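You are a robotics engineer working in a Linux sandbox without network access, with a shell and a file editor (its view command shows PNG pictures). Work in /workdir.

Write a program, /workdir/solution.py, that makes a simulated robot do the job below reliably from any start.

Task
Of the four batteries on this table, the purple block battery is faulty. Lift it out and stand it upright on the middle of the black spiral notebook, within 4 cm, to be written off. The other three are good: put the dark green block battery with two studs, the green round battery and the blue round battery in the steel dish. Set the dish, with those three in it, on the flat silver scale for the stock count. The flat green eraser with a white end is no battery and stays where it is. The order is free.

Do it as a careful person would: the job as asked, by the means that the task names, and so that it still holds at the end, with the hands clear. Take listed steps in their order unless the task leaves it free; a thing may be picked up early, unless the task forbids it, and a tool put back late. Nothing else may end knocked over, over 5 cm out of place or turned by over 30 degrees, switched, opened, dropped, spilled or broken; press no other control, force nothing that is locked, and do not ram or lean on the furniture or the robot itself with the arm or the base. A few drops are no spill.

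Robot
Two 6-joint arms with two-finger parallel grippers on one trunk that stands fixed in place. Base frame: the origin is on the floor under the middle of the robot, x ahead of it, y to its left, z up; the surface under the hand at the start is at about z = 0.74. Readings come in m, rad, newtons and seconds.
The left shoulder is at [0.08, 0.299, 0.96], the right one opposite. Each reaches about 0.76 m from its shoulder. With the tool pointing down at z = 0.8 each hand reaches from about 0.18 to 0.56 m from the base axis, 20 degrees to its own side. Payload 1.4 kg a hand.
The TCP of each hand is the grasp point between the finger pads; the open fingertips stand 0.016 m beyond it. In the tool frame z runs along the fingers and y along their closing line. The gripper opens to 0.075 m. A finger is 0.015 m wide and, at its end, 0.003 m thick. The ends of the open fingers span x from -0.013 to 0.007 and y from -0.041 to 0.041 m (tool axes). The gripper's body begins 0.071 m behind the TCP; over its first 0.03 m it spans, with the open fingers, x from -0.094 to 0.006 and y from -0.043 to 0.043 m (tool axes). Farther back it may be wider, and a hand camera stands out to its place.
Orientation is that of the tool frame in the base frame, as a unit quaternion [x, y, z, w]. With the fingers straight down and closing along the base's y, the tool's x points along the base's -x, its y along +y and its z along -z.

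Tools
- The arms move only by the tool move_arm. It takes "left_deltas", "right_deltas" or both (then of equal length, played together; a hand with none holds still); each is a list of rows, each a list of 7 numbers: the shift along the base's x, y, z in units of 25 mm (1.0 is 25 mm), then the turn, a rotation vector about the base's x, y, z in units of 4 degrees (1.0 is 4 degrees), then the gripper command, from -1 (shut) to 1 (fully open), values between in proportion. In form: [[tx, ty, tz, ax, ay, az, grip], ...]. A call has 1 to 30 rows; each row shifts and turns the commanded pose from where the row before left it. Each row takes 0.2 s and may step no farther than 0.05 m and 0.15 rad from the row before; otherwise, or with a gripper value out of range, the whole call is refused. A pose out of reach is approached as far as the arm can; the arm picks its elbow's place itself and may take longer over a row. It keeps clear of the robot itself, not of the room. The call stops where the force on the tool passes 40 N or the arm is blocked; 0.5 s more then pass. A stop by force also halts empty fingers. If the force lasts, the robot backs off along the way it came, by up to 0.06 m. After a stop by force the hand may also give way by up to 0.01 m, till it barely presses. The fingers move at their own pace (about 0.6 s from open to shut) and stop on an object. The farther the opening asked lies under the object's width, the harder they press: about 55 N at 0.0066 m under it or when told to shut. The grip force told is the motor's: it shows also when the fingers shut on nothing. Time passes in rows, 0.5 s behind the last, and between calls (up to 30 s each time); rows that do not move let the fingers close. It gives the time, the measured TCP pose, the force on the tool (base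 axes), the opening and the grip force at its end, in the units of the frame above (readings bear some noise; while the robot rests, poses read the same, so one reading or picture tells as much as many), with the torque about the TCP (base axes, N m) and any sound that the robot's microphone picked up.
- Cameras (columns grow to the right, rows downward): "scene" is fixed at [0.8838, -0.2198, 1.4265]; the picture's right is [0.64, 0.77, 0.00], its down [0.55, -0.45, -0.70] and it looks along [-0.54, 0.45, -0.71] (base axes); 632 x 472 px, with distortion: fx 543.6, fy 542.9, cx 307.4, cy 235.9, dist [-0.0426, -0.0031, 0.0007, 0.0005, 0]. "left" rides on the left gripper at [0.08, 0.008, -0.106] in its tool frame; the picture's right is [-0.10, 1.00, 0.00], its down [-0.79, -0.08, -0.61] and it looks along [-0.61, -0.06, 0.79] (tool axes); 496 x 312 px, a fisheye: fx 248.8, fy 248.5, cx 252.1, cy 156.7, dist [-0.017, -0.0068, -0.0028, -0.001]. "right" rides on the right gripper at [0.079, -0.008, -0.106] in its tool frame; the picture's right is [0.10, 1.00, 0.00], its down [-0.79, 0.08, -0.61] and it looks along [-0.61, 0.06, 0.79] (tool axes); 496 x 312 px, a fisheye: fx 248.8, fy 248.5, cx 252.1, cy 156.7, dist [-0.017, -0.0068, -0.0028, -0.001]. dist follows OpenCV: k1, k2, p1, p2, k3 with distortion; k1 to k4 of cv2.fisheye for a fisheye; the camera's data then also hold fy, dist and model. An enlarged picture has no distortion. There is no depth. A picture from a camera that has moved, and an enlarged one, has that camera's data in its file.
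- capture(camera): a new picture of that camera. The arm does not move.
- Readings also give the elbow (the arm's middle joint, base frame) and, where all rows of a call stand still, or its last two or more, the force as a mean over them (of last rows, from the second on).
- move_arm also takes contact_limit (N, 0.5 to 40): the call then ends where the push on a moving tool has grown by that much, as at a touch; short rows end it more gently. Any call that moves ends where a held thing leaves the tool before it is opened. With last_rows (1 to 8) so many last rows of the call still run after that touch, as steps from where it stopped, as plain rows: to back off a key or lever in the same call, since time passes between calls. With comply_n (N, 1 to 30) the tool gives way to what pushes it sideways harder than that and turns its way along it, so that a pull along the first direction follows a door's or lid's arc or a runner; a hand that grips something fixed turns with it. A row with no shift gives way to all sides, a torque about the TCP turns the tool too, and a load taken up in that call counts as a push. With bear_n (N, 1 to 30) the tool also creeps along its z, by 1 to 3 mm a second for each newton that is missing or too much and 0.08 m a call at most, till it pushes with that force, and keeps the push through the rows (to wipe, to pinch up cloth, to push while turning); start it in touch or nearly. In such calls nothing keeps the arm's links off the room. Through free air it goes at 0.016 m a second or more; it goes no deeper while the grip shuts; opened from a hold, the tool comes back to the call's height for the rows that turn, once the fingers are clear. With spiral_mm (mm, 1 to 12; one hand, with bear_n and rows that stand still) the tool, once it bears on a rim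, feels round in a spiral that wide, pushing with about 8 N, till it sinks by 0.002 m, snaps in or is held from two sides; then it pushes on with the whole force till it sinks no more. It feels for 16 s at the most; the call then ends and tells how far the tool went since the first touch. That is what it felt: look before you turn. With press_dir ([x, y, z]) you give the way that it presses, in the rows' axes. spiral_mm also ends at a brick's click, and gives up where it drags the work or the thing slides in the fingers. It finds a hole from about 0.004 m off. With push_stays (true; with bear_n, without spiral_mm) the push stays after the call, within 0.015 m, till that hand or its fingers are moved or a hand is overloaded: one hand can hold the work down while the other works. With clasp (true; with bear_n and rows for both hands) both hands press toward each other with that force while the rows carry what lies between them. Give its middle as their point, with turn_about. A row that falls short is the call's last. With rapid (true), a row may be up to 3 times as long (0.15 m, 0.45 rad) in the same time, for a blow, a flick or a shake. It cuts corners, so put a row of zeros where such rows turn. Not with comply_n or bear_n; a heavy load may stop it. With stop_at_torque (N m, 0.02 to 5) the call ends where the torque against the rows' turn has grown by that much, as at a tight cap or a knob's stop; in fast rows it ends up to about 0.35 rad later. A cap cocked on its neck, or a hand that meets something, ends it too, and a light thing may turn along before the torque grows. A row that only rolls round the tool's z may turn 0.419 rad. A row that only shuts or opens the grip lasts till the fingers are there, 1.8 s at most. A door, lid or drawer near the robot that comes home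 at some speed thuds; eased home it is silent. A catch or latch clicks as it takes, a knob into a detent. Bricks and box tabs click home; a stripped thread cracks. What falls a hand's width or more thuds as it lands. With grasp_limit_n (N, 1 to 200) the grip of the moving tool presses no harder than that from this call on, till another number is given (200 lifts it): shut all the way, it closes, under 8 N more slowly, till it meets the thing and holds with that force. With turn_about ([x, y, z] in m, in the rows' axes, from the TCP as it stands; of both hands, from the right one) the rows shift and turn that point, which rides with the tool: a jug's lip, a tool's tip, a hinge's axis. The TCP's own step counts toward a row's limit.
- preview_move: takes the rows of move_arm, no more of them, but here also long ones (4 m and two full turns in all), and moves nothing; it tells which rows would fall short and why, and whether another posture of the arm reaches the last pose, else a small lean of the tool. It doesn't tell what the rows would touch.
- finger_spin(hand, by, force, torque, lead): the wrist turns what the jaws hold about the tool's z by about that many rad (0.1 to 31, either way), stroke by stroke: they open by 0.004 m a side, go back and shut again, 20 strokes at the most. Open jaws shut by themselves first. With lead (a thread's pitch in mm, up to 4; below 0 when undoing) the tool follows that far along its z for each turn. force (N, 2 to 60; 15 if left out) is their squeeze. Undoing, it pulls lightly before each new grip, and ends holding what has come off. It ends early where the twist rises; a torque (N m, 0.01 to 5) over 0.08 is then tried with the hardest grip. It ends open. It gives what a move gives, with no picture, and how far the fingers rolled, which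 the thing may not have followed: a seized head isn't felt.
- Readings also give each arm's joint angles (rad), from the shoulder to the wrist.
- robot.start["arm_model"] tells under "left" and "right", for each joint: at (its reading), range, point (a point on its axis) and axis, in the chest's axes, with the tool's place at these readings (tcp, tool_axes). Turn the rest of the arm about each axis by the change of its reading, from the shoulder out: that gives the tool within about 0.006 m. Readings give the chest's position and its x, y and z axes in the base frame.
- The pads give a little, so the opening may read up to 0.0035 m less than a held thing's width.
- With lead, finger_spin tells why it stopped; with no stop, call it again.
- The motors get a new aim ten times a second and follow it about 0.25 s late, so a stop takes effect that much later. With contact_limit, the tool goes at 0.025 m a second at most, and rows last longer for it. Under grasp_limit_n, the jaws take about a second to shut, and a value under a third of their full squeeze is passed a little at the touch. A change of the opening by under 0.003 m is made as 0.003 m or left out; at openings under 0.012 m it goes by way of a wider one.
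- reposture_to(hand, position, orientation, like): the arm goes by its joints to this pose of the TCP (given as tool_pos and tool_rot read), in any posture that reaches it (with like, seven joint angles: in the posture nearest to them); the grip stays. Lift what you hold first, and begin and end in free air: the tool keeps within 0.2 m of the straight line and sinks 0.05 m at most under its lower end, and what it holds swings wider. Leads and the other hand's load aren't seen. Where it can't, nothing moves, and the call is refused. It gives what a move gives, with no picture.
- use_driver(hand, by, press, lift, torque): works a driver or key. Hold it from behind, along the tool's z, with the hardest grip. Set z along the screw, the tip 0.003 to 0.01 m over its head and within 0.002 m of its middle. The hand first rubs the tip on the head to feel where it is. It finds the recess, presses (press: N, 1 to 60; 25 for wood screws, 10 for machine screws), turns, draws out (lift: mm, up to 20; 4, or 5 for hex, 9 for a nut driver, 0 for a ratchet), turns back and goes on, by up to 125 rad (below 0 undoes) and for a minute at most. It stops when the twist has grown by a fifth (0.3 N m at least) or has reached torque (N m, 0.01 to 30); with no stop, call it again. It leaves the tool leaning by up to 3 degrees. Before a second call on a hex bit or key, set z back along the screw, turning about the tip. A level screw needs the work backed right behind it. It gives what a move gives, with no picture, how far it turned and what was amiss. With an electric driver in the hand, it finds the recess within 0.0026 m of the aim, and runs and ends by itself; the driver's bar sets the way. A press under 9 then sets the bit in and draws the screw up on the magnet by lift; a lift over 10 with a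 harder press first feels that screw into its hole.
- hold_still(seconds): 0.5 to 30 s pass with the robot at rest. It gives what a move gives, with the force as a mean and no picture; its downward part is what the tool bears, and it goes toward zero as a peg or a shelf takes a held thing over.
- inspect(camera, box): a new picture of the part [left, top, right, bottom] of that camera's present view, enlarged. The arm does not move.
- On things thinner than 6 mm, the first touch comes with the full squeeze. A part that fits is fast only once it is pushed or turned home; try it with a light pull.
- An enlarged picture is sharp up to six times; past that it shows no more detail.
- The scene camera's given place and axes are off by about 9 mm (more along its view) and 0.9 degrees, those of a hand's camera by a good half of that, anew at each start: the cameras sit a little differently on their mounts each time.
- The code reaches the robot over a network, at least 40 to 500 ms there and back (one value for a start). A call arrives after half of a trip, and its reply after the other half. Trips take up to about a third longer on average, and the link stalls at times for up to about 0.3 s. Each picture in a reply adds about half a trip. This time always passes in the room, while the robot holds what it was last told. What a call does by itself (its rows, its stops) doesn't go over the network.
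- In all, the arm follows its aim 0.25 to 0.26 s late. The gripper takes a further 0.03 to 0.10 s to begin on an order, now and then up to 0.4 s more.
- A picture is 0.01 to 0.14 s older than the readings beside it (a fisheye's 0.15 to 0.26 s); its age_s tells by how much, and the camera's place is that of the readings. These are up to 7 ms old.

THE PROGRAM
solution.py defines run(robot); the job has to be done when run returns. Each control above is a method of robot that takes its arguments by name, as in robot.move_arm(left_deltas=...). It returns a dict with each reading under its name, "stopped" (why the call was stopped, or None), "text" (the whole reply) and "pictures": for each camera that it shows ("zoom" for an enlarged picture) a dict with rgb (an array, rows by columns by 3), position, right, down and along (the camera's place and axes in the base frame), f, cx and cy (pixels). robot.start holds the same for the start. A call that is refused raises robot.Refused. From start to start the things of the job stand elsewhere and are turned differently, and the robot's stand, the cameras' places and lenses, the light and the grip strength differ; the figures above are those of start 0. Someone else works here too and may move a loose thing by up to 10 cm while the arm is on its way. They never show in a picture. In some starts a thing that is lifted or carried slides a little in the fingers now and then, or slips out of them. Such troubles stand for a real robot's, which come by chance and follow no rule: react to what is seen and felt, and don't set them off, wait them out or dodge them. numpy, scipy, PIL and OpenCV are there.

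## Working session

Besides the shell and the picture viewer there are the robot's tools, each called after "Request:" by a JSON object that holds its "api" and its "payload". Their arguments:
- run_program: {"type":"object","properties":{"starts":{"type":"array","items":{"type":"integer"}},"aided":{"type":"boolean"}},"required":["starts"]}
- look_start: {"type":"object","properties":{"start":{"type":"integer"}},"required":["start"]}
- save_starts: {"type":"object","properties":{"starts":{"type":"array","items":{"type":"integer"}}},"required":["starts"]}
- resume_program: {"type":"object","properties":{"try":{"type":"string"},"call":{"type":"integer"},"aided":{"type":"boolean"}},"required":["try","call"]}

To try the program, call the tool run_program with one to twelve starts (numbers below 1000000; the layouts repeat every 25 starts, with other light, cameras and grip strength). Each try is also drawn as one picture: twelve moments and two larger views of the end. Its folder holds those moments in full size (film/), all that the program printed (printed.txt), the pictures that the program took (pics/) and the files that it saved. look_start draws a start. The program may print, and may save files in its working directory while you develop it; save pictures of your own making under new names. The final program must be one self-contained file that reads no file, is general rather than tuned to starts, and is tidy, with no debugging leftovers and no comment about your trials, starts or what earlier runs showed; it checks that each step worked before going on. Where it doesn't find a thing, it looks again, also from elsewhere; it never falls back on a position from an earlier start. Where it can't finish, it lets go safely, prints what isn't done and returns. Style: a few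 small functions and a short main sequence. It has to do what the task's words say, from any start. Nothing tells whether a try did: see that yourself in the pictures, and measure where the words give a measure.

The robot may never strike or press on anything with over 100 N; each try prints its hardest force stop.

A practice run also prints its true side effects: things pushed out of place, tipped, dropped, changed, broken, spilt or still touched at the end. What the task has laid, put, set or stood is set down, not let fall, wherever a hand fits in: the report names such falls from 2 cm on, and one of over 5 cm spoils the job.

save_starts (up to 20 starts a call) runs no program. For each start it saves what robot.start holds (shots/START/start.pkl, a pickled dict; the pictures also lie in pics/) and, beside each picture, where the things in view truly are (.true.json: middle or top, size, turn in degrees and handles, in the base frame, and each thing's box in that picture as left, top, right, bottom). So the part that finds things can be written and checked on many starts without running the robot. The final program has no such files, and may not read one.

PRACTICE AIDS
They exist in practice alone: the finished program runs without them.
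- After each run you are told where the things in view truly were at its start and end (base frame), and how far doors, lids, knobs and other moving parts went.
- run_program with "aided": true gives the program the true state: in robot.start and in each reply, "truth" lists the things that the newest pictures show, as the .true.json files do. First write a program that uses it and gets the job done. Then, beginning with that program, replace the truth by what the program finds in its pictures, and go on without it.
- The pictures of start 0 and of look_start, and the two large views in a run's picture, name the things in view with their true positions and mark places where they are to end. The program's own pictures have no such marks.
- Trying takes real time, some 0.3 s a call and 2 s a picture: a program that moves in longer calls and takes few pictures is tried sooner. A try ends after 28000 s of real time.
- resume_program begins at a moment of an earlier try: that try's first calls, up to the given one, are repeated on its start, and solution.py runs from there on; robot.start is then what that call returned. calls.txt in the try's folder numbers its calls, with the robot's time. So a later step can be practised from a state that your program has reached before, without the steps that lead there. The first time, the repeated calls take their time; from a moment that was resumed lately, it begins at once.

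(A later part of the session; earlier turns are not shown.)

```bash
cd /workdir; cat src/a_things.py src/b_seeing.py
```

```text
"""Stands the faulty battery on the notebook, puts the good ones in the dish and the dish on the scale.

The scene camera makes a map of the table. Before every grip and every set-down the hand's own camera
corrects that map; heights are found by touch. After every step the table is surveyed again, and
whatever is not as it should be is done anew.
"""
from collections import namedtuple
from contextlib import suppress
from dataclasses import dataclass, replace
from itertools import islice, product

import cv2
import numpy as np
from numpy.linalg import norm
from scipy.ndimage import map_coordinates
from scipy.spatial.transform import Rotation

# ---------------------------------------------------------------- the things

PURPLE, GREEN_BLOCK = "purple block battery", "green block battery"
GREEN_CELL, BLUE_CELL, ERASER = "green round battery", "blue round battery", "eraser"
NOTEBOOK, DISH, SCALE = "notebook", "dish", "scale"
BLOCKS, CELLS, GOOD = (PURPLE, GREEN_BLOCK), (BLUE_CELL, GREEN_CELL), (BLUE_CELL, GREEN_CELL, GREEN_BLOCK)
GOAL = {PURPLE: NOTEBOOK, BLUE_CELL: DISH, GREEN_CELL: DISH, GREEN_BLOCK: DISH, DISH: SCALE}
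COLOUR = {PURPLE: "purple", BLUE_CELL: "blue", GREEN_CELL: "green", GREEN_BLOCK: "green", ERASER: "green"}

# Half sizes of the part that is looked for, and what studs, caps or a white end add to it.
HALF = {**dict.fromkeys(BLOCKS, (0.0128, 0.0084, 0.0225)), **dict.fromkeys(CELLS, (0.019, 0.0071, 0.0071)),
        ERASER: (0.0192, 0.011, 0.006), NOTEBOOK: (0.076, 0.105, 0.0065), SCALE: (0.11, 0.085, 0.009),
        DISH: (0.074, 0.074, 0.021)}
EXTRA = {**dict.fromkeys(BLOCKS, (0, 0, 0.003)), **dict.fromkeys(CELLS, (0.012, 0, 0)),
         ERASER: (0.023, 0, 0), NOTEBOOK: (0.004, 0, 0), SCALE: (0, 0, 0), DISH: (0.001, 0.001, 0)}
DISH_INNER, DISH_SLOPE, DISH_BOTTOM = 0.0645, 0.25, 0.014  # inner radius at half height, flare, floor's height
PAN_SHIFT = 0.018  # the scale's pan lies this far from its middle, away from the display
TABLE = 0.74
UP = np.array([0.0, 0.0, 1.0])


class Setback(Exception):
    """A step did not go as planned and has to be taken up again."""


def turn(axis, angle):
    """The rotation matrix, or matrices, about an axis."""
    return Rotation.from_rotvec(np.multiply.outer(angle, axis)).as_matrix()


def ring(count):
    """Unit vectors all round in the level plane."""
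    return turn(UP, np.arange(count) * 2 * np.pi / count)[:, :, 0]


@dataclass
class Thing:
    name: str
    pos: np.ndarray
    rot: np.ndarray
    match: float = 1.0

    @property
    def bulk(self):
        return np.add(HALF[self.name], EXTRA[self.name])

    @property
    def top(self):
        return self.pos[2] + abs(self.rot[2]) @ self.bulk

    @property
    def bottom(self):
        return self.pos[2] - abs(self.rot[2]) @ HALF[self.name]

    @property
    def surface(self):
        """The height at which something rests on, or in, this thing."""
        return self.bottom + DISH_BOTTOM if self.name == DISH else self.top

    @property
    def middle(self):
        """The place on that surface where a load belongs."""
        shift = PAN_SHIFT * self.rot[:, 0] if self.name == SCALE else 0
        return at_level(self.pos + shift, self.surface)

    def covers(self, point):
        local = ((point - self.pos) @ self.rot)[:2]
        return norm(local) < HALF[DISH][0] if self.name == DISH else all(abs(local) < HALF[self.name][:2])

    def distance(self, points, hollow):
        """How far points are from the thing or from the room under it; below 0 inside."""
        local = (np.maximum(points, [-np.inf, -np.inf, self.pos[2]]) - self.pos) @ self.rot
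        if self.name != DISH:
            return box_distance(abs(local) - self.bulk)
        radius = norm(local[..., :2], axis=-1)
        inner = hollow * (DISH_INNER + DISH_SLOPE * np.minimum(local[..., 2], HALF[DISH][2]))
        sideways = np.maximum(inner - radius, radius - self.bulk[0])
        return box_distance(np.stack([sideways, local[..., 2] - self.bulk[2]], -1))


def box_distance(excess):
    return norm(np.maximum(excess, 0), axis=-1) + np.minimum(excess.max(-1), 0)


def resting_turns(name):
    """The ways a thing can rest on a level surface."""
    lying = [turn([1, 0, 0], np.pi / 2), turn([0, 1, 0], np.pi / 2)] if name in BLOCKS else []
    return [np.eye(3)] + lying


def apart(a, b):
    return norm((a - b)[:2])


def at_level(pos, z):
    return np.append(pos[:2], z)


# ---------------------------------------------------------------- seeing

WOOD = np.array([220.0, 184.0, 126.0])  # pictures are balanced so that the table has this colour
WORK_MIDDLE, WORK_REACH = np.array([0.48, 0.04, TABLE]), np.array([0.32, 0.66])
FINGERTIP, TIP_SPACING = np.array([0.005, 0.0, 0.015]), 0.078


class View:
    """One picture with its camera's geometry and its balanced colours."""

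    def __init__(self, picture, gains=1.0, shift=0.0):
        self.picture = picture
        self.origin = np.add(picture["position"], shift)
        self.axes = np.array([picture["right"], picture["down"], picture["along"]])
        self.focal = np.array([picture["f"], picture.get("fy", picture["f"])])
        self.centre = np.array([picture["cx"], picture["cy"]])
        self.size = np.array(picture["rgb"].shape[1::-1])
        self.fisheye = picture.get("model") == "fisheye"
        self.dist = np.array(picture.get("dist", [0.0] * 5), float)
        rgb = cv2.GaussianBlur(picture["rgb"].astype(np.float32), (0, 0), 0.8) * gains
        red, green, blue = np.log(rgb + 6).transpose(2, 0, 1)
        self.red, self.blue, self.light = red - green, blue - green, green - np.log(WOOD[1] + 6)

    def project(self, points):
        local = (points - self.origin) @ self.axes.T
        flat = local[..., :2] / np.maximum(local[..., 2:], 1e-3)
        r2, k = (flat ** 2).sum(-1, keepdims=True) + 1e-12, self.dist
        if self.fisheye:
            angle = np.arctan(np.sqrt(r2))
            flat = flat * angle * np.polyval([*k[::-1], 1], angle ** 2) / np.sqrt(r2)
        else:
            r2, skew = np.minimum(r2, 2), k[[3, 2]]
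            flat = flat * (np.polyval([k[4], k[1], k[0], 1], r2) + 2 * (flat @ skew)[..., None]) + r2 * skew
        return flat * self.focal + self.centre

    def ray(self, pixel):
        undistort = cv2.fisheye.undistortPoints if self.fisheye else cv2.undistortPoints
        flat = undistort(((pixel - self.centre) / self.focal).reshape(1, 1, 2), np.eye(3), self.dist)
        return np.append(flat, 1) @ self.axes

    def at_height(self, ray, z):
        return self.origin + ray * (z - self.origin[2]) / ray[2]

    def pixel_size(self, point):
        return (point - self.origin) @ self.axes[2] / self.focal[0]

    def sample(self, image, points, outside=np.nan):
        pixels = np.moveaxis(self.project(points), -1, 0)[::-1]
        return map_coordinates(image, pixels, order=1, cval=outside)

    def shows(self, point, margin):
        pixel, margin = self.project(point), margin / self.pixel_size(point)
        return all(pixel > margin) and all(pixel < self.size - margin)

    def hide(self, bodies):
        """Blanks out convex bodies, each given by its points."""
        hidden = np.zeros(self.red.shape, np.uint8)
        for points in bodies:
            cv2.fillConvexPoly(hidden, cv2.convexHull(self.project(points).astype(np.int32)), 1)
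        self.red[cv2.dilate(hidden, np.ones((11, 11))) > 0] = np.nan

    def mask(self, colour):
        red, blue = self.red, self.blue
        mask = {"green": (red + 0.46 * blue < -0.2) & (blue < -0.05) & (red + blue < -0.34),
                "blue": (red < -0.05) & (blue > 0.08) & (blue - red > 0.3),
                "purple": (red > 0.12) & (red + blue > 0.25) & (red - blue < 0.5)}[colour]
        return mask.astype(np.uint8)


def white_balance(picture):
    """The gains that give the table in this picture its known colour."""
    view = View(picture)
    grid = np.stack(np.meshgrid(np.linspace(0.25, 0.7, 40), np.linspace(-0.5, 0.5, 60), [TABLE]), -1)
    colours = np.stack([view.sample(picture["rgb"][..., k], grid, 0).ravel() for k in range(3)], 1).astype(float)
    wood = (colours[:, 0] > 1.18 * colours[:, 2]) & (colours[:, 1] > 80)
    return WOOD / np.median(colours[wood], 0) if wood.any() else np.ones(3)


def mount_error(view, brightest, pos, rot):
    """How far a hand's camera sits from its stated place (tool axes), told by the open fingertips."""
    rays = []
    for side in (-0.5, 0.5):
        left, top = view.project(pos + rot @ (FINGERTIP + [0, side * TIP_SPACING, 0])).astype(int) - 24
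        patch = cv2.resize(brightest[top:top + 56, left:left + 48], None, fx=4, fy=4, interpolation=cv2.INTER_CUBIC)
        dark = patch < np.mean(np.percentile(patch, [2, 50]))
        _, labels = cv2.connectedComponents(dark.astype(np.uint8))
        rows, columns = np.nonzero(labels == 1 + np.bincount(labels[-1], minlength=2)[1:].argmax())
        if not len(rows):
            return None
        apex = np.array([columns[rows < rows.min() + 8].mean(), rows.min()])
        rays.append(view.ray((apex + 0.5) / 4 - 0.5 + [left, top]) @ rot)
    ranges, misfit, *_ = np.linalg.lstsq(np.c_[-rays[0], rays[1]], [0, TIP_SPACING, 0], rcond=None)
    error = FINGERTIP - ranges @ rays / 2 - (view.origin - pos) @ rot
    return error if misfit.sum() < 0.0015 ** 2 and norm(error) < 0.02 else None


def edge_distances(mask, bridge):
    """Each pixel's distance from the rim of the mask's patches, their lettering filled in up to `bridge` pixels."""
    disc = cv2.getStructuringElement(cv2.MORPH_ELLIPSE, (int(np.clip(bridge, 3, 31)) | 1,) * 2)
    mask = cv2.morphologyEx(cv2.morphologyEx(mask, cv2.MORPH_OPEN, np.ones((3, 3))), cv2.MORPH_CLOSE, disc)
    cv2.drawContours(mask, cv2.findContours(mask, cv2.RETR_EXTERNAL, cv2.CHAIN_APPROX_NONE)[0], -1, 1, -1)
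    outside, inside = (cv2.distanceTransform(m, cv2.DIST_L2, 5) for m in (1 - mask, mask))
    return np.clip(np.where(mask, 0.5 - inside, outside - 0.5), -200, 200)


def perimeter(is_round):
    """Points all round a unit circle or square in the level plane, and the outward normals there."""
    normals = ring(48)
    edge = normals if is_round else normals / abs(normals).max(1, keepdims=True)
    return edge, normals if is_round else np.trunc(edge * 1.001)


def silhouette(view, name, pos, rot, count=64):
    """Evenly spaced points on the outline of a thing's coloured part: a whole block, or the near side of a sleeve."""
    if name in BLOCKS:
        points = np.array(list(product((-1, 1), repeat=3))) * HALF[name] @ rot.T + pos
        points = points[cv2.convexHull(view.project(points).astype(np.float32), returnPoints=False).ravel()]
    else:
        edge, normals = (np.roll(values, 1, 1) for values in perimeter(name in CELLS))
        facing_us = normals @ ((view.origin - pos) @ rot) / norm(view.origin - pos)
        shown = facing_us > min(0.25 * (name in CELLS), facing_us.max() / 2)  # glossy flanks mirror the table
        shown |= (name == ERASER) & (abs(normals).sum(1) > 1) & (np.roll(shown, 1) | np.roll(shown, -1))
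        end = np.roll(edge, -facing_us.argmin(), 0)[np.roll(shown, -facing_us.argmin())]
        points = np.vstack([end + [1, 0, 0], end[::-1] - [1, 0, 0]]) * HALF[name] @ rot.T + pos
    points = np.vstack([points, points[:1]])
    run = np.append(0, np.cumsum(norm(np.diff(view.project(points), axis=0), axis=1)))
    return np.stack([np.interp(np.arange(count) * run[-1] / count, run, c) for c in points.T], 1)


def fit_small(view, distances, guess, give):
    """Moves a small thing till its outline lies on the colour's edge; give: doubt in height and tilt."""
    scale = view.pixel_size(guess.pos)
    stiffness = 1 / np.array([1, 1, give[0], give[1], give[1], 100]) ** 2
    state, nudge = np.zeros(6), np.repeat([0.0003, 0.015], 3)
    for soft in np.geomspace(0.005, 0.0006, 14):
        rot = turn(state[3:] * [1, 1, 0], 1.0) @ turn(UP, state[5]) @ guess.rot
        arms = silhouette(view, guess.name, guess.pos + state[:3], rot) - guess.pos - state[:3]
        moves = [0 * arms] + [0 * arms + e for e in np.eye(3) * nudge[0]]
        moves += [np.cross(e, arms) for e in np.eye(3) * nudge[3]]
        values = view.sample(distances, guess.pos + state[:3] + arms + moves, 200) * scale
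        slopes = np.clip(values[1:] - values[0], -0.001, 0.001) / nudge[:, None]
        weighted = slopes / (1 + (values[0] / soft) ** 2) / (2 * soft) ** 2
        normal = weighted @ slopes.T + np.diag(stiffness + 1 / (25 * nudge) ** 2)
        state -= np.linalg.solve(normal, weighted @ values[0] + stiffness * state)
    match = np.mean(1 / (1 + (values[0] / 0.0012) ** 4))
    return Thing(guess.name, guess.pos + state[:3], turn(UP, state[5]) @ guess.rot, match)


def studs_first(view, block):
    """A lying block with its own z toward the studs, as far as the end that faces the camera tells."""
    toward = (view.origin - block.pos) / norm(view.origin - block.pos) @ block.rot[:, 2]
    if abs(block.rot[2, 2]) > 0.5 or abs(toward) < 0.25:
        return block
    face = np.array(list(product(np.linspace(-0.009, 0.009, 13), (-0.002, 0, 0.002), [np.sign(toward) * 0.0245])))
    plain = view.sample(view.mask(COLOUR[block.name]).astype(float), block.pos + face @ block.rot.T, 1).mean()
    return block if (plain < 0.75) == (toward > 0) else replace(block, rot=block.rot * [-1, 1, -1])


def outline_match(view, name, poses, band):
    """For poses (place, tilt, turn) of a big thing: the share of its outline that parts grey from wood."""
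    (edge, normals), half = perimeter(name == DISH), np.array(HALF[name])
    rot = Rotation.from_rotvec(poses[:, 3:] * [1, 1, 0]).as_matrix() @ turn(UP, poses[:, 5])

    def read(image, outward, rise):
        local = (edge + rise * UP) * half + outward * normals
        return view.sample(image, local @ rot.transpose(0, 2, 1) + poses[:, None, :3])

    grey = np.clip((0.44 - view.red + view.blue) / 0.24, 0, 1)
    inside, outside = read(grey, -band, 1), read(grey, band, 1)
    if name == DISH:
        step = abs(read(view.light, -band, 1) - read(view.light, band, 1))
        return np.nan_to_num(inside * np.maximum(1 - outside, 0.6 * np.minimum(step / 0.3, 1))).mean(1)
    dark = np.clip((-0.35 - read(view.light, -band - 0.008, 1)) / 0.5, 0, 1)
    shade = 0.4 + 0.6 * (dark if name == NOTEBOOK else 1 - dark)
    return np.nan_to_num(inside * shade * (1 - np.fmin(outside, read(grey, band, -1)))).mean(1)


def fit_big(view, name, around, reach, give):
    """Searches for the notebook, the dish or the scale, ever more finely round the best poses so far."""
    random = np.random.default_rng(0)
    count = int(np.prod(reach) * 2e5) + 4000
    span = np.array([*reach, 1.5 * give[0], 0, 0, 0 if name == DISH else np.pi])
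    poses = np.append(around, [0, 0, 0]) + random.uniform(-1, 1, (count, 6)) * span
    poses = poses[view.sample(view.red - view.blue, poses[:, :3] + HALF[name] * UP) < 0.35]
    if not len(poses):
        return Thing(name, around, np.eye(3), 0.0)
    for band in np.geomspace(0.014, 0.0015, 9):
        match = outline_match(view, name, poses, band)
        doubt = ((poses[:, 2:5] - [around[2], 0, 0]) / [give[0], give[1], give[1]]) ** 2
        best = np.argsort(0.003 * doubt.sum(1) - match)[:25]
        found, quality = poses[best[:8]], match[best[0]]
        spread = np.minimum(band * np.array([0.5, 0.5, 0.8, 8, 8, 6]), [1, 1, give[0], give[1], give[1], span[5]])
        poses = np.repeat(poses[best], 40, 0) + random.normal(size=(40 * len(best), 6)) * spread
    pose = found[norm(found[:, :2] - found[0, :2], axis=1) < 0.005].mean(0)
    return Thing(name, pose[:3], turn(UP, found[0, 5]), quality)


def facing(view, scale, before):
    """The scale with its own x pointing away from the pale green display."""
    if before is not None and abs(before.rot[:, 0] @ scale.rot[:, 0]) > 0.9:
        right_way = before.rot[:, 0] @ scale.rot[:, 0] > 0
    else:
        strip = np.array(list(product(np.linspace(0.075, 0.095, 5), np.linspace(-0.04, 0.04, 17), [HALF[SCALE][2]])))
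        front, back = (np.nanmean(view.sample(view.red + view.blue, scale.pos + strip * [end, 1, 1] @ scale.rot.T))
                       for end in (-1, 1))
        right_way = not front > back
    return scale if right_way else replace(scale, rot=scale.rot * [-1, -1, 1])
```

```bash
cd /workdir; cat src/c_planning.py src/d_arms.py
```

```text
# ---------------------------------------------------------------- planning

HANDS, OPEN = ("left", "right"), 0.075
UPPER_ARM, FOREARM, WRIST_TO_TCP = 0.264, 0.2523, np.array([0.044, 0.0, 0.1663])
DOWN = np.diag([-1.0, 1.0, -1.0])
TRUNK_CORNER = np.array([0.155, 0.45, 0.86])
TOO_COSTLY = 14

Plan = namedtuple("Plan", "hold spot goal")  # the goal is None for a spot on the bare table


@dataclass
class Hold:
    """Where a hand grips a thing, in the thing's own axes, with its width there and the opening to come with."""
    hand: str
    pos: np.ndarray
    rot: np.ndarray
    width: float
    gap: float
    cost: float

    def at(self, pos, rot):
        return pos + rot @ self.pos, rot @ self.rot


def slack(shoulder, pos, rot):
    """How far the arm stays from its limits at these tool poses, in rad; below 0 out of reach."""
    x, y, z = np.moveaxis(pos - rot @ WRIST_TO_TCP - shoulder, -1, 0)
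    local = turn(UP, -np.arctan2(y, x)) @ rot
    pitch = np.arctan2(local[..., 0, 2], local[..., 2, 2]) % (2 * np.pi)
    cos, sin = np.cos(pitch), np.sin(pitch)
    roll = np.arctan2(*(local[..., 0, k] * cos - local[..., 2, k] * sin for k in (1, 0)))
    out, up = np.hypot(x, y) - 0.02 - 0.074 * sin, z - 0.074 * cos
    span = np.hypot(out, up)
    bend = np.arccos(np.clip((span ** 2 - UPPER_ARM ** 2 - FOREARM ** 2) / (2 * UPPER_ARM * FOREARM), -1, 1))
    upper = np.arctan2(out, up) - np.arctan2(FOREARM * np.sin(bend), UPPER_ARM + FOREARM * np.cos(bend))
    return np.min([10 * (UPPER_ARM + FOREARM - 0.005 - span), 2.6 - bend, 1.53 - abs(pitch - upper - bend - 0.24),
                   2.0 - abs(roll), 1.3 - abs(np.arcsin(local[..., 1, 2])), 10 * (np.hypot(x, y) - 0.15)], 0)


def hand_shape(gap):
    """Points on the two wedge-shaped fingers, the gripper's body and its camera, in the tool's axes."""
    z = np.linspace(0.016, -0.054, 11)
    back = np.interp(-z, [-0.016, 0.04, 0.054], [-0.007, -0.057, -0.094])
    outer = gap / 2 + np.interp(-z, [-0.016, 0.008, 0.048], [0.003, 0.0065, 0.024])
    fingers = [np.c_[x, side * outer, z] for x in (back, back / 2, 0 * z + 0.007) for side in (-1, 1)]
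    body = product(np.linspace(-0.094, 0.006, 5), np.linspace(-0.05, 0.05, 5), [-0.066])
    camera = product((0.07, 0.095), (-0.02, 0.0, 0.02), (-0.101, -0.125))
    return np.vstack([*fingers, *body, *camera])


def body_shape(thing):
    """Points on a thing, in its own axes."""
    if thing.name == DISH:
        return np.vstack([ring(24) * thing.bulk + rise * UP * HALF[DISH] for rise in (-1, 1)])
    return np.array(list(product(np.linspace(-1, 1, 5), (-1, 1), (-1, 0, 1)))) * thing.bulk


def placed(shape, pos, rot):
    return shape @ np.swapaxes(rot, -1, -2) + pos[..., None, :]


def room(things, points, floor=TABLE, hollow=True):
    """The least distance of each set of points from the things that rise above a floor, and from the trunk."""
    gaps = [thing.distance(points, hollow) for thing in things if thing.top > floor + 0.004]
    trunk = box_distance(np.stack([points[..., 0], abs(points[..., 1]), points[..., 2]], -1) - TRUNK_CORNER)
    return np.min([trunk, *gaps], (0, -1))


def worry(margin, scale):
    """A cost that grows as a margin shrinks, and is endless where there is none."""
    return np.where(margin > 0, 5 * np.exp(-abs(margin) / scale), np.inf)


def pose_cost(shoulder, pos, rot, gap, things, floor):
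    """How awkward tool poses are: near the arm's limits, near other things, or leaning."""
    reach = np.minimum(slack(shoulder, pos, rot), slack(shoulder, pos + 0.07 * UP, rot))
    shape, costs, ok = hand_shape(gap), np.full(len(pos), np.inf), reach > 0
    points = placed(shape, pos[ok], rot[ok])
    free = np.minimum(room(things, points, floor), points[:, shape[:, 2] < -0.03, 2].min(-1) - floor)
    lean = np.arccos(np.clip(-rot[ok, 2, 2], -1, 1))
    costs[ok] = worry(reach[ok], 0.08) + worry(free, 0.006) + (lean / 0.55) ** 3
    return costs


def is_low(thing):
    return thing.top - thing.bottom < 0.035


def release_gap(thing, width):
    return min(width + (0.009 if is_low(thing) else 0.018), OPEN)


def pinches(thing):
    """Each (point, closing line, way down, width, cost) at which a thing can be pinched."""
    if thing.name == DISH:
        cos, sin = np.array([1, DISH_SLOPE]) / np.hypot(1, DISH_SLOPE)
        pinch = HALF[DISH] - np.array([0.002, 0.002, 0]) - 0.013 * np.array([sin, sin, cos])
        return [(thing.pos + (out + UP) * pinch, cos * out - sin * UP, -cos * UP - sin * out, 0.003, 0)
                for out in ring(20)]
    point = thing.pos + 0.008 * (thing.name in BLOCKS) * thing.rot[:, 2]
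    widths = 2 * np.array(HALF[thing.name]) + EXTRA[thing.name]
    return [(point, thing.rot[:, k], -UP, widths[k], np.interp(widths[k], [0.017, 0.026, 0.05], [0, 0.5, 5]))
            for k in range(3) if abs(thing.rot[2, k]) < 0.5]


def holds(arms, things, name, hand):
    """A hand's holds on a thing: either way round, leaning about the closing line, opened as wide as there is room."""
    thing, around = things[name], [other for other in things.values() if other.name != name]
    leans = np.radians([-12, 0, 12, 24, 35] if name == DISH else [-30, -15, 0, 12, 24, 35] + [45] * (name in BLOCKS))
    now, facing_now = arms.pose(hand)
    for (point, across, down, width, cost), flip, lean in product(pinches(thing), (1, -1), leans):
        rot = np.c_[np.cross(across, down) * flip, across * flip, down] @ turn([0, 1, 0], -lean)
        pos = point - 0.008 * rot[:, 2]
        if name != DISH:
            pos[2] = thing.bottom + (0.002 if is_low(thing) else 0.018) - 0.016 * rot[2, 2] + 0.007 * abs(rot[2, 0])
        if apart(thing.pos, now) < 0.12:
            cost += Rotation.from_matrix(rot @ facing_now.T).magnitude()
        gaps = np.minimum(width + np.array([0.032, 0.022, 0.013]), OPEN)
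        costs = cost + np.array([0, 0.5, 1.5]) + [
            pose_cost(arms.shoulder(hand), pos[None], rot[None], gap, around, thing.bottom)[0] for gap in gaps]
        yield Hold(hand, (pos - thing.pos) @ thing.rot, thing.rot.T @ rot, width, gaps[costs.argmin()], costs.min())


def spots(thing, goal):
    """Places, turns and their costs for a thing on its goal, or on the bare table if the goal is None."""
    rots = turn(UP, np.arange(24) * np.pi / 12) @ (np.eye(3) if thing.name == PURPLE and goal else thing.rot)
    if goal is None:
        floors, rots = list(product(np.linspace(0.26, 0.56, 7), np.linspace(-0.4, 0.4, 17), [TABLE])), rots[::2]
    elif goal.name == DISH:
        floors = goal.middle + np.vstack([0 * UP, 0.01 * ring(6), 0.019 * ring(12), 0.027 * ring(24), 0.036 * ring(16)])
    else:
        floors = goal.middle + np.vstack([0 * UP, 0.01 * ring(8)])
    places = np.repeat(floors + UP * (abs(rots[0, 2]) @ HALF[thing.name]), len(rots), 0)
    rots, away = np.tile(rots, (len(floors), 1, 1)), (places - (goal.middle if goal else thing.pos)) * [1, 1, 0]
    if goal and thing.name in CELLS:  # side by side, with room between them
        along, across = (abs((away * rots[:, :, k]).sum(1)) for k in (0, 1))
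        return places, rots, 120 * abs(across - 0.027) + 60 * along
    return places, rots, norm(away, axis=1) * (3 if goal is None else 80 if goal.name == DISH else 150)


def way(shoulder, start, end, step):
    """Poses that lead round the shoulder, keep a load level and never turn the wrist through its stop."""
    def polar(pos, rot):
        heading = np.arctan2(*(pos - shoulder)[1::-1])
        twist = (np.arctan2(-rot[0, 1], rot[1, 1]) - heading + np.pi) % (2 * np.pi) - np.pi
        return np.array([apart(pos, shoulder), heading, pos[2], heading + twist]), turn(UP, -heading - twist) @ rot

    (first, tilt), (last, last_tilt) = polar(*start), polar(*end)
    swing, change = Rotation.from_matrix(last_tilt @ tilt.T).as_rotvec(), abs(last - first)
    length = max(norm(change[:3] * [1, max(first[0], last[0]), 1]), (change[3] + norm(swing)) / 3.4)
    shares = np.linspace(0, 1, int(length / step) + 2)
    radius, heading, height, yaw = (first + np.outer(shares, last - first)).T
    places = np.c_[shoulder[:2] + radius[:, None] * turn(UP, heading)[:, :2, 0], height]
    return places, turn(UP, yaw) @ turn(swing, shares) @ tilt


def contents(things):
    """The names of the small things that are in the dish."""
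    return [name for name in COLOUR if name in things and DISH in things and things[DISH].covers(things[name].pos)]


def others(things, name):
    """All things but this one and what rides in it."""
    riding = contents(things) if name == DISH else []
    return [thing for thing in things.values() if thing.name not in (name, *riding)]


def plans(arms, things, name, goal, options):
    """The feasible plans with these holds, the easiest first."""
    thing, around, floor = things[name], others(things, name), goal.surface if goal else TABLE
    places, rots, costs = spots(thing, goal)
    costs += worry(room(around, placed(body_shape(thing), places, rots), floor) - (0 if goal else 0.025), 0.005)
    places, rots, costs = (values[costs < TOO_COSTLY] for values in (places, rots, costs))
    ranked, best = [], TOO_COSTLY
    for hold in sorted(options, key=lambda hold: hold.cost):
        if hold.cost > best or not len(costs):
            break
        totals = hold.cost + costs + pose_cost(arms.shoulder(hold.hand), *hold.at(places, rots),
                                               release_gap(thing, hold.width), around, floor)
        ranked += [(totals[k], hold, k) for k in np.flatnonzero(totals < TOO_COSTLY)]
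        best = min(best, totals.min() + 0.5)
    for total, hold, k in sorted(ranked, key=lambda entry: entry[0]):
        shoulder = arms.shoulder(hold.hand)
        path = way(shoulder, hold.at(thing.pos, thing.rot), hold.at(places[k], rots[k]), 0.04)
        if slack(shoulder, np.maximum(path[0], [-1, -1, TABLE + 0.09]), path[1]).min() > 0:
            yield Plan(hold, Thing(name, places[k], rots[k], total), goal)


def choose(arms, things, name, hands=HANDS):
    """A plan that takes a thing straight to its goal, else to a place on the table from where that works, else None."""
    def all_holds(things, hands):
        return [hold for hand in hands for hold in holds(arms, things, name, hand)]

    goal, options = things[GOAL[name]], all_holds(things, hands)
    for plan in plans(arms, things, name, goal, options):
        return plan
    for plan in islice(plans(arms, things, name, None, options), 0, 400, 10):
        later = moved(things, plan.spot)
        if next(plans(arms, later, name, goal, all_holds(later, HANDS)), None):
            return plan
    return None


def moved(things, thing):
    """The map with a thing in a new pose; what is in the dish goes along."""
    before, result = things[thing.name], {**things, thing.name: thing}
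    spin = thing.rot @ before.rot.T
    for name in contents(things) if thing.name == DISH else []:
        inside = things[name]
        pos = at_level(thing.pos + spin @ (inside.pos - before.pos), thing.surface + inside.pos[2] - inside.bottom)
        result[name] = Thing(name, pos, spin @ inside.rot)
    return result


# ---------------------------------------------------------------- moving

class Arms:
    """Both arms, commanded in the map's frame, which lies by an offset from the frame of each arm's readings."""

    def __init__(self, robot):
        self.robot, self.readings = robot, robot.start
        self.offset, self.measured = dict.fromkeys(HANDS, np.zeros(3)), set()
        self.opening = dict.fromkeys(HANDS, OPEN)

    def correct(self, hand, error):
        """Shifts a hand's offset; the other one's goes along till it has been measured itself."""
        self.measured.add(hand)
        for other in {hand} | set(HANDS) - self.measured:
            self.offset[other] = self.offset[other] + error

    def pose(self, hand):
        rot = Rotation.from_quat(self.readings[hand + "_tool_rot"]).as_matrix()
        return self.readings[hand + "_tool_pos"] + self.offset[hand], rot

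    def height(self, hand):
        return self.pose(hand)[0][2]

    def gap(self, hand):
        return self.readings[hand + "_finger_gap"]

    def shoulder(self, hand):
        x, y, _ = self.robot.start["arm_model"][hand]["point"][0]
        return self.robot.start["chest position"] + self.offset[hand] + [x, y, 0]

    def follow(self, hand, places, rots, **feeling):
        """Goes through the poses, a row each. Only a move that feels its way may be stopped."""
        pos, rot = self.pose(hand)
        spins = Rotation.from_matrix(rots @ np.transpose([rot, *rots[:-1]], (0, 2, 1))).as_rotvec(degrees=True)
        grips = np.full(len(places), 2 * self.opening[hand] / OPEN - 1)
        rows = np.c_[np.diff([pos, *places], axis=0) / 0.025, spins / 4, grips]
        for part in np.array_split(rows, (len(rows) + 29) // 30):
            self.readings = self.robot.move_arm(**{hand + "_deltas": part.tolist()}, **feeling)
            if self.readings["stopped"] and feeling:
                return
            if self.readings["stopped"]:
                raise Setback(f"the {hand} arm was {self.readings['stopped']}")

    def head_for(self, hand, pos, rot, step=0.015, **feeling):
        places, rots = way(self.shoulder(hand), self.pose(hand), (pos, rot), step)
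        self.follow(hand, places[1:], rots[1:], **feeling)

    def stay(self, hand, rows, **feeling):
        self.follow(hand, *(np.array([part] * rows) for part in self.pose(hand)), **feeling)

    def set_fingers(self, hand, opening):
        self.opening[hand] = opening
        self.stay(hand, 2)

    def hover(self, hand, pos, rot, within):
        """Goes to a pose nearby, or stays above it, and makes up for what the soft joints fall short."""
        for attempt in range(5):
            if attempt and apart(self.pose(hand)[0], pos) < within and self.height(hand) > pos[2] - 0.006:
                break
            self.head_for(hand, at_level(pos, max(pos[2], self.height(hand))), rot)

    def rise(self, hand, height):
        """Goes straight up, by small steps at first, since a load bends the arm before it comes along."""
        pos, rot = self.pose(hand)
        for step in (0.025, 0.03, 0.1, 0.1, 0.1):
            if self.height(hand) < height - 0.008:
                self.head_for(hand, at_level(pos, min(height, self.height(hand) + step)), rot)

    def lower(self, hand, pos, rot):
        """Sinks gently to a pose, unless something is in the way."""
        for _ in range(5):
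            if self.height(hand) < pos[2] + 0.005 or self.readings[hand + "_force"][2] > 6:
                break
            self.head_for(hand, pos, rot, 0.005, contact_limit=12)

    def touch(self, hand, lowest):
        """Creeps down till the hand, or what it holds, bears on something."""
        before = np.inf
        while lowest < self.height(hand) < before - 0.003:
            before = self.height(hand)
            self.stay(hand, 12, bear_n=4, press_dir=[0, 0, -1])

    def travel(self, hand, pos, rot, things, load=None):
        """Goes up and across to above a pose, just high enough to clear the things. load: its points in tool axes."""
        shape = hand_shape(max(self.opening[hand], self.gap(hand)))
        shape, step, least = (shape, 0.04, 0.085) if load is None else (np.vstack([shape, load]), 0.018, 0.035)
        clearance = 0.025 + (0.005 if load is None else 0.12 * np.ptp(load, axis=0).max())
        places, rots = way(self.shoulder(hand), self.pose(hand), (pos, rot), step)
        lifts = np.arange(0, 0.2, 0.004)
        points = placed(shape, places + lifts[:, None, None] * UP, rots)
        clear = (points[..., 2].min(-1) > TABLE + least) & (room(things, points, hollow=False) > clearance)
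        steps = abs(np.subtract.outer(*[np.arange(len(places))] * 2))
        places[:, 2] = np.max(places[:, 2] + lifts[clear.argmax(0)] - 0.6 * step * np.maximum(steps - 1, 0), 1)
        self.rise(hand, places[0, 2])
        self.follow(hand, places, rots)
        return places[-1]

    def park(self, things, but=None):
        """Swings both hands aside, out of the scene camera's sight lines."""
        for hand, heading in zip(HANDS, (1.65, -1.65)):
            pos, rot = self.shoulder(hand) + turn(UP, heading) @ [0.26, 0, -0.02], turn(UP, heading) @ DOWN
            if hand != but and norm(self.pose(hand)[0] - pos) > 0.08:
                self.travel(hand, pos, rot, things)
```

```bash
cd /workdir; cat src/e_finding.py src/f_job.py
```

```text
# ---------------------------------------------------------------- finding

BIG = (NOTEBOOK, SCALE, DISH)
NEARBY = (0.12, 0.12)  # how far from its place in the map a thing is looked for


def give(camera, name):
    """The doubt in a thing's height (m) and tilt (rad), as far as its outline is to settle them."""
    return (0.001, 0.002) if camera == "scene" else (0.002 if name in CELLS else 0.008, 0.035)


def floor_at(things, point):
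    """The height of the topmost surface at a place."""
    return max([TABLE] + [things[name].surface for name in BIG if name in things and things[name].covers(point)])


def patches(view, colour):
    """Where over the table the picture shows patches of a colour that are about a battery's size."""
    mask = cv2.morphologyEx(view.mask(colour), cv2.MORPH_CLOSE, np.ones((3, 3)))
    _, _, stats, centres = cv2.connectedComponentsWithStats(mask)
    for area, centre in zip(stats[1:, 4], centres[1:]):
        ray = view.ray(centre)
        place = view.at_height(ray, TABLE + 0.015)
        if ray[2] < 0 and all(abs(place - WORK_MIDDLE)[:2] < WORK_REACH):
            if 4e-5 < area * view.pixel_size(place) ** 2 < 4e-3:
                yield place


def readings_of(view, colour, place, things, camera):
    """How well each small thing of this colour, resting any way, explains the patch at a place."""
    distances, ray = edge_distances(view.mask(colour), 0.003 / view.pixel_size(place)), place - view.origin
    for name in (name for name in COLOUR if COLOUR[name] == colour):
        for rest, yaw in product(resting_turns(name), np.arange(4) * np.pi / 4):
            height = abs(rest[2]) @ HALF[name]
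            pos = view.at_height(ray, floor_at(things, view.at_height(ray, TABLE + 0.01 + height)) + height)
            yield studs_first(view, fit_small(view, distances, Thing(name, pos, turn(UP, yaw) @ rest), give(camera, name)))


class Eyes:
    """The three cameras; all that they find is given in the map's frame."""

    def __init__(self, robot, arms):
        self.robot, self.arms, pictures = robot, arms, robot.start["pictures"]
        self.gains = {camera: white_balance(picture) for camera, picture in pictures.items()}
        self.brightest = {hand: pictures[hand]["rgb"].max(2) for hand in HANDS}
        self.mount = {hand: np.zeros(3) for hand in HANDS}

    def view_of(self, camera, picture):
        shift = self.arms.offset[camera] + self.arms.pose(camera)[1] @ self.mount[camera] if camera in HANDS else 0
        return View(picture, self.gains[camera], shift)

    def capture(self, camera):
        picture = self.robot.capture(camera=camera)["pictures"][camera]
        if camera in HANDS and self.arms.gap(camera) > OPEN - 0.002:
            self.brightest[camera] = np.maximum(self.brightest[camera], picture["rgb"].max(2))
            stated = View(picture, shift=self.arms.offset[camera])
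            error = mount_error(stated, self.brightest[camera], *self.arms.pose(camera))
            self.mount[camera] = self.mount[camera] if error is None else error
        return self.view_of(camera, picture)

    def enlarge(self, camera, view, place, radius):
        half = min(radius / view.pixel_size(place), view.size[1] / 2)
        middle = np.clip(view.project(place), half, view.size - half)
        box = np.r_[middle - half, middle + half].astype(int).tolist()
        return self.view_of(camera, self.robot.inspect(camera=camera, box=box)["pictures"]["zoom"])

    def small_things(self, camera, view, things, near=WORK_MIDDLE, within=1.0):
        """The batteries and the eraser that a picture shows near a place, each told by its enlarged outline."""
        fits, zooms, found = [], [], {}
        for colour in ("green", "blue", "purple"):
            for place in (place for place in patches(view, colour) if apart(place, near) < within):
                zoom = next((zoom for zoom in zooms if zoom.shows(place, 0.035)), None)
                if zoom is None:
                    zoom = self.enlarge(camera, view, place, 0.06)
                    zooms.append(zoom)
                fits += readings_of(zoom, colour, place, things, camera)
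        for fit in sorted(fits, key=lambda fit: -fit.match):
            if fit.match > 0.55 and all(apart(fit.pos, thing.pos) > 0.013 for thing in found.values()):
                found.setdefault(fit.name, fit)
        return found

    def big_things(self, camera, view, known, found):
        """Adds the notebook, the scale and the dish to what is found, as far as a picture shows them."""
        for name in (name for name in BIG if name not in found):
            fits = [fit_big(view, name, WORK_MIDDLE + UP * HALF[name], WORK_REACH, give(camera, name))]
            if name == DISH and SCALE in found:
                fits.append(fit_big(view, name, found[SCALE].middle + UP * HALF[name], (0.08, 0.08), give(camera, name)))
            best = max(fits, key=lambda fit: fit.match)
            if best.match > 0.3:
                floor = floor_at(found, best.pos) if name == DISH else TABLE
                best.pos = at_level(best.pos, floor + HALF[name][2])
                found[name] = facing(view, best, known.get(name)) if name == SCALE else best


# ---------------------------------------------------------------- the job

LOOKOUTS = {"left": (0.4, -0.3, -1.0), "right": (1.0, 0.3, -0.4)}  # headings from the shoulder
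TRIES = 7


class Bench:
    """The robot at its table, with the map of the things on it."""

    def __init__(self, robot):
        self.arms = Arms(robot)
        self.eyes = Eyes(robot, self.arms)
        self.things = {}
        self.held = None

    def cameras(self):
        """Gets the cameras ready, one after the other: the scene's, then the hands' from several lookouts."""
        self.arms.park(self.things.values())
        yield "scene"
        for hand in HANDS:
            for heading in LOOKOUTS[hand]:
                self.arms.park(self.things.values(), but=hand)
                self.arms.opening[hand] = OPEN
                pos = self.arms.shoulder(hand) + turn(UP, heading) @ [0.3, 0, 0.02]
                self.arms.travel(hand, pos, turn(UP, heading) @ DOWN, self.things.values())
                yield hand

    def survey(self):
        """Maps the table anew. What was seen in the dish, and is not seen outside, is still behind its wall."""
        found = {}
        for camera in self.cameras():
            view = self.eyes.capture(camera)
            self.eyes.big_things(camera, view, self.things, found)
            found = {**self.eyes.small_things(camera, view, found), **found}
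            if DISH in found and DISH in self.things:
                carried = moved(self.things, replace(found[DISH], rot=self.things[DISH].rot))
                found.update({name: carried[name] for name in contents(self.things)
                              if name not in found or name in contents(found)})
            if all(name in found for name in (*GOAL, *BIG)):
                break
        self.things = found

    def line_up(self, hand, name):
        """Corrects the arm's offset by the hand's view of a thing; a great surprise is checked by a new survey."""
        view, expected = self.eyes.capture(hand), self.things[name]
        seen = self.eyes.small_things(hand, view, self.things, expected.pos, 0.14)
        if name == DISH:
            view.hide(self.hand_outlines(hand))
            seen[name] = replace(fit_big(view, name, expected.pos, NEARBY, give(hand, name)), rot=expected.rot)
        if name not in seen or seen[name].match < 0.2:
            raise Setback(f"the {hand} hand's camera does not show the {name}")
        surprise = expected.pos - seen[name].pos
        if norm(surprise[:2]) > 0.025:
            self.survey()
            if name in self.things and apart(self.things[name].pos, expected.pos) < 0.01:
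                self.arms.correct(hand, surprise)
            raise Setback(f"the {name} is {norm(surprise[:2]) * 100:.0f} cm from where it was expected")
        self.arms.correct(hand, surprise)
        self.things.update({other: replace(thing, pos=thing.pos + surprise) for other, thing in seen.items()
                            if other == name or thing.match > 0.8})

    def look_closely(self, hand, name):
        """Corrects the offset once more, by an enlarged picture from just above a battery."""
        thing = self.things[name]
        zoom = self.eyes.enlarge(hand, self.eyes.capture(hand), thing.pos, 0.04)
        distances = edge_distances(zoom.mask(COLOUR[name]), 0.003 / zoom.pixel_size(thing.pos))
        seen = fit_small(zoom, distances, thing, give(hand, name))
        if seen.match < 0.45 or apart(seen.pos, thing.pos) > 0.025:
            raise Setback(f"the {name} is not between the fingers")
        self.arms.correct(hand, thing.pos - seen.pos)
        self.things[name] = replace(seen, pos=thing.pos)

    def hand_outlines(self, hand):
        """The points of each finger, of the gripper's body and of a held thing, in the map."""
        shape = hand_shape(self.arms.gap(hand))[:66]
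        parts = [np.vstack([half, half * [1, 0, 1] + [0, side * self.arms.gap(hand) / 2, 0]])
                 for side in (-1, 1) for half in [shape[shape[:, 1] * side > 0]]]
        parts += [shape[shape[:, 2] < -0.045]] + ([self.load()] if self.held else [])
        return [placed(part, *self.arms.pose(hand)) for part in parts]

    def load(self):
        """The held thing's points in the tool's axes."""
        name, hold = self.held
        return (body_shape(self.things[name]) - hold.pos) @ hold.rot

    def has_grip(self):
        hold = self.held[1]
        return 0.4 * hold.width < self.arms.gap(hold.hand) < hold.width + 0.004

    def approach(self, name, plan):
        """Brings a hand to above a thing, and plans anew with what it sees from there."""
        for _ in range(3):
            hold = plan.hold
            self.arms.opening[hold.hand] = OPEN
            self.arms.travel(hold.hand, *hold.at(self.things[name].pos, self.things[name].rot), self.things.values())
            self.line_up(hold.hand, name)
            plan = choose(self.arms, self.things, name, [hold.hand])
            if plan is None:
                raise Setback(f"from close by there is no safe way to take the {name}")
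            pos, rot = plan.hold.at(self.things[name].pos, self.things[name].rot)
            now, facing_now = self.arms.pose(hold.hand)
            if apart(pos, now) < 0.03 and (rot.T @ facing_now).trace() > 2.9:
                break
        return plan

    def grip(self, name, hold):
        """Lowers the open fingers round a thing, to the touch if it lies flat, and shuts them."""
        arms, hand, low = self.arms, hold.hand, is_low(self.things[name])
        arms.opening[hand], above = hold.gap, self.things[name].top + 0.032
        for _ in range(3):
            pos, rot = hold.at(self.things[name].pos, self.things[name].rot)
            arms.hover(hand, at_level(pos, above), rot, 0.004)
            arms.lower(hand, at_level(pos, above), rot)
            (self.line_up if name == DISH else self.look_closely)(hand, name)
            pos, rot = hold.at(self.things[name].pos, self.things[name].rot)
            arms.hover(hand, at_level(pos, above - 0.006), rot, 0.002)
            arms.lower(hand, pos + 0.006 * low * UP, rot)
            if low:
                arms.touch(hand, pos[2] - 0.03)
            miss = arms.height(hand) - pos[2]
            if abs(miss) < 0.009:
                self.held = name, hold
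                arms.set_fingers(hand, 0)
                if self.has_grip():
                    return
                self.release()
                raise Setback(f"the fingers did not close on the {name}")
            arms.correct(hand, -UP * np.clip(miss, -0.02, 0.012) * low)
            arms.rise(hand, above)
        raise Setback(f"the fingers do not get down round the {name}")

    def carry(self, spot):
        """Takes the held thing to above a spot."""
        name, hold = self.held
        pos, rot = hold.at(spot.pos, spot.rot)
        above = self.arms.travel(hold.hand, pos, rot, others(self.things, name), self.load())
        self.arms.hover(hold.hand, above, rot, 0.003)
        self.things = moved(self.things, replace(spot, pos=spot.pos + (above - pos)))
        if not self.has_grip():
            raise Setback(f"the {name} has slipped from the fingers")

    def aim(self, goal):
        """Looks at the goal once more, and gives the held thing's spot on it."""
        name, hold = self.held
        camera = "scene" if name == DISH else hold.hand  # the dish fills the hand's view
        view = self.eyes.capture(camera)
        view.hide(self.hand_outlines(hold.hand))
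        seen = fit_big(view, goal.name, goal.pos, NEARBY, give(camera, goal.name))
        if seen.match > 0.2:
            seen = replace(seen, pos=at_level(seen.pos, goal.pos[2]), rot=goal.rot)
            self.things = {**moved(self.things, seen), name: self.things[name]}
        elif name != DISH:
            raise Setback(f"the {hold.hand} hand's camera does not show the {goal.name}")
        for plan in plans(self.arms, self.things, name, self.things[goal.name], [replace(hold, cost=0)]):
            return plan.spot
        raise Setback(f"there is no room for the {name} on the {goal.name}")

    def set_down(self, spot):
        """Lowers the held thing till it is borne. Tells how much higher than expected that was."""
        hold = self.held[1]
        pos, rot = hold.at(spot.pos, spot.rot)
        self.arms.lower(hold.hand, pos + 0.012 * UP, rot)
        self.arms.touch(hold.hand, pos[2] - 0.06)
        self.things = moved(self.things, spot)
        return self.arms.height(hold.hand) - pos[2]

    def release(self):
        (name, hold), self.held = self.held, None
        self.arms.set_fingers(hold.hand, release_gap(self.things[name], max(self.arms.gap(hold.hand), hold.width)))
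        self.arms.rise(hold.hand, TABLE + 0.11)

    def transfer(self, name, plan):
        """Takes a thing to its goal, or to a place on the table from where that is easier."""
        hold, spot, goal = self.approach(name, plan)
        self.grip(name, hold)
        self.carry(spot)
        if goal:
            spot = self.aim(goal)
            self.carry(spot)
        if self.set_down(spot) > 0.02 and name in GOOD and goal:
            raise Setback(f"the {name} has not come down on the dish's floor")
        self.release()
        if name in GOOD and goal:
            self.arms.set_fingers(hold.hand, OPEN)
            self.things.update(self.eyes.small_things(hold.hand, self.eyes.capture(hold.hand), self.things, spot.pos, 0.1))

    def let_go(self):
        """Frees the hand after a setback: what it still holds is set down, on the bare table if it can be."""
        if not self.held:
            return
        name, hold = self.held
        if self.has_grip():
            with suppress(Setback, StopIteration):
                spot = next(plans(self.arms, self.things, name, None, [replace(hold, cost=0)])).spot
                self.carry(spot)
                self.set_down(spot)
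        lost = not self.has_grip()
        if not lost:
            self.arms.touch(hold.hand, TABLE)
        self.release()
        if lost and name != DISH:
            del self.things[name]


def is_done(things, name):
    if name not in things or GOAL[name] not in things:
        return False
    thing, goal = things[name], things[GOAL[name]]
    if goal.name == DISH:
        return name in contents(things)
    return thing.rot[2, 2] > 0.9 and apart(thing.pos, goal.middle) < 0.025


def next_step(bench, tries):
    """Moves the first thing that is not yet in its place and can be moved. Tells whether there was one."""
    for name in GOAL:
        if {name, GOAL[name]} <= bench.things.keys() and not is_done(bench.things, name) and tries[name] < TRIES:
            plan = choose(bench.arms, bench.things, name)
            if plan:
                tries[name] += 1
                bench.transfer(name, plan)
                return True
    return False


def run(robot):
    bench, tries = Bench(robot), dict.fromkeys(GOAL, 0)
    for _ in range(len(GOAL) * TRIES):
        try:
            bench.let_go()
            bench.survey()
            if not next_step(bench, tries):
                break
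        except (Setback, robot.Refused) as setback:
            print("Setback:", setback)
    with suppress(Setback, robot.Refused):
        bench.let_go()
    left = [f"the {name} is not seen on or in the {GOAL[name]}" for name in GOAL if not is_done(bench.things, name)]
    print("Not done: " + "; ".join(left) if left else "The job is done.")
```

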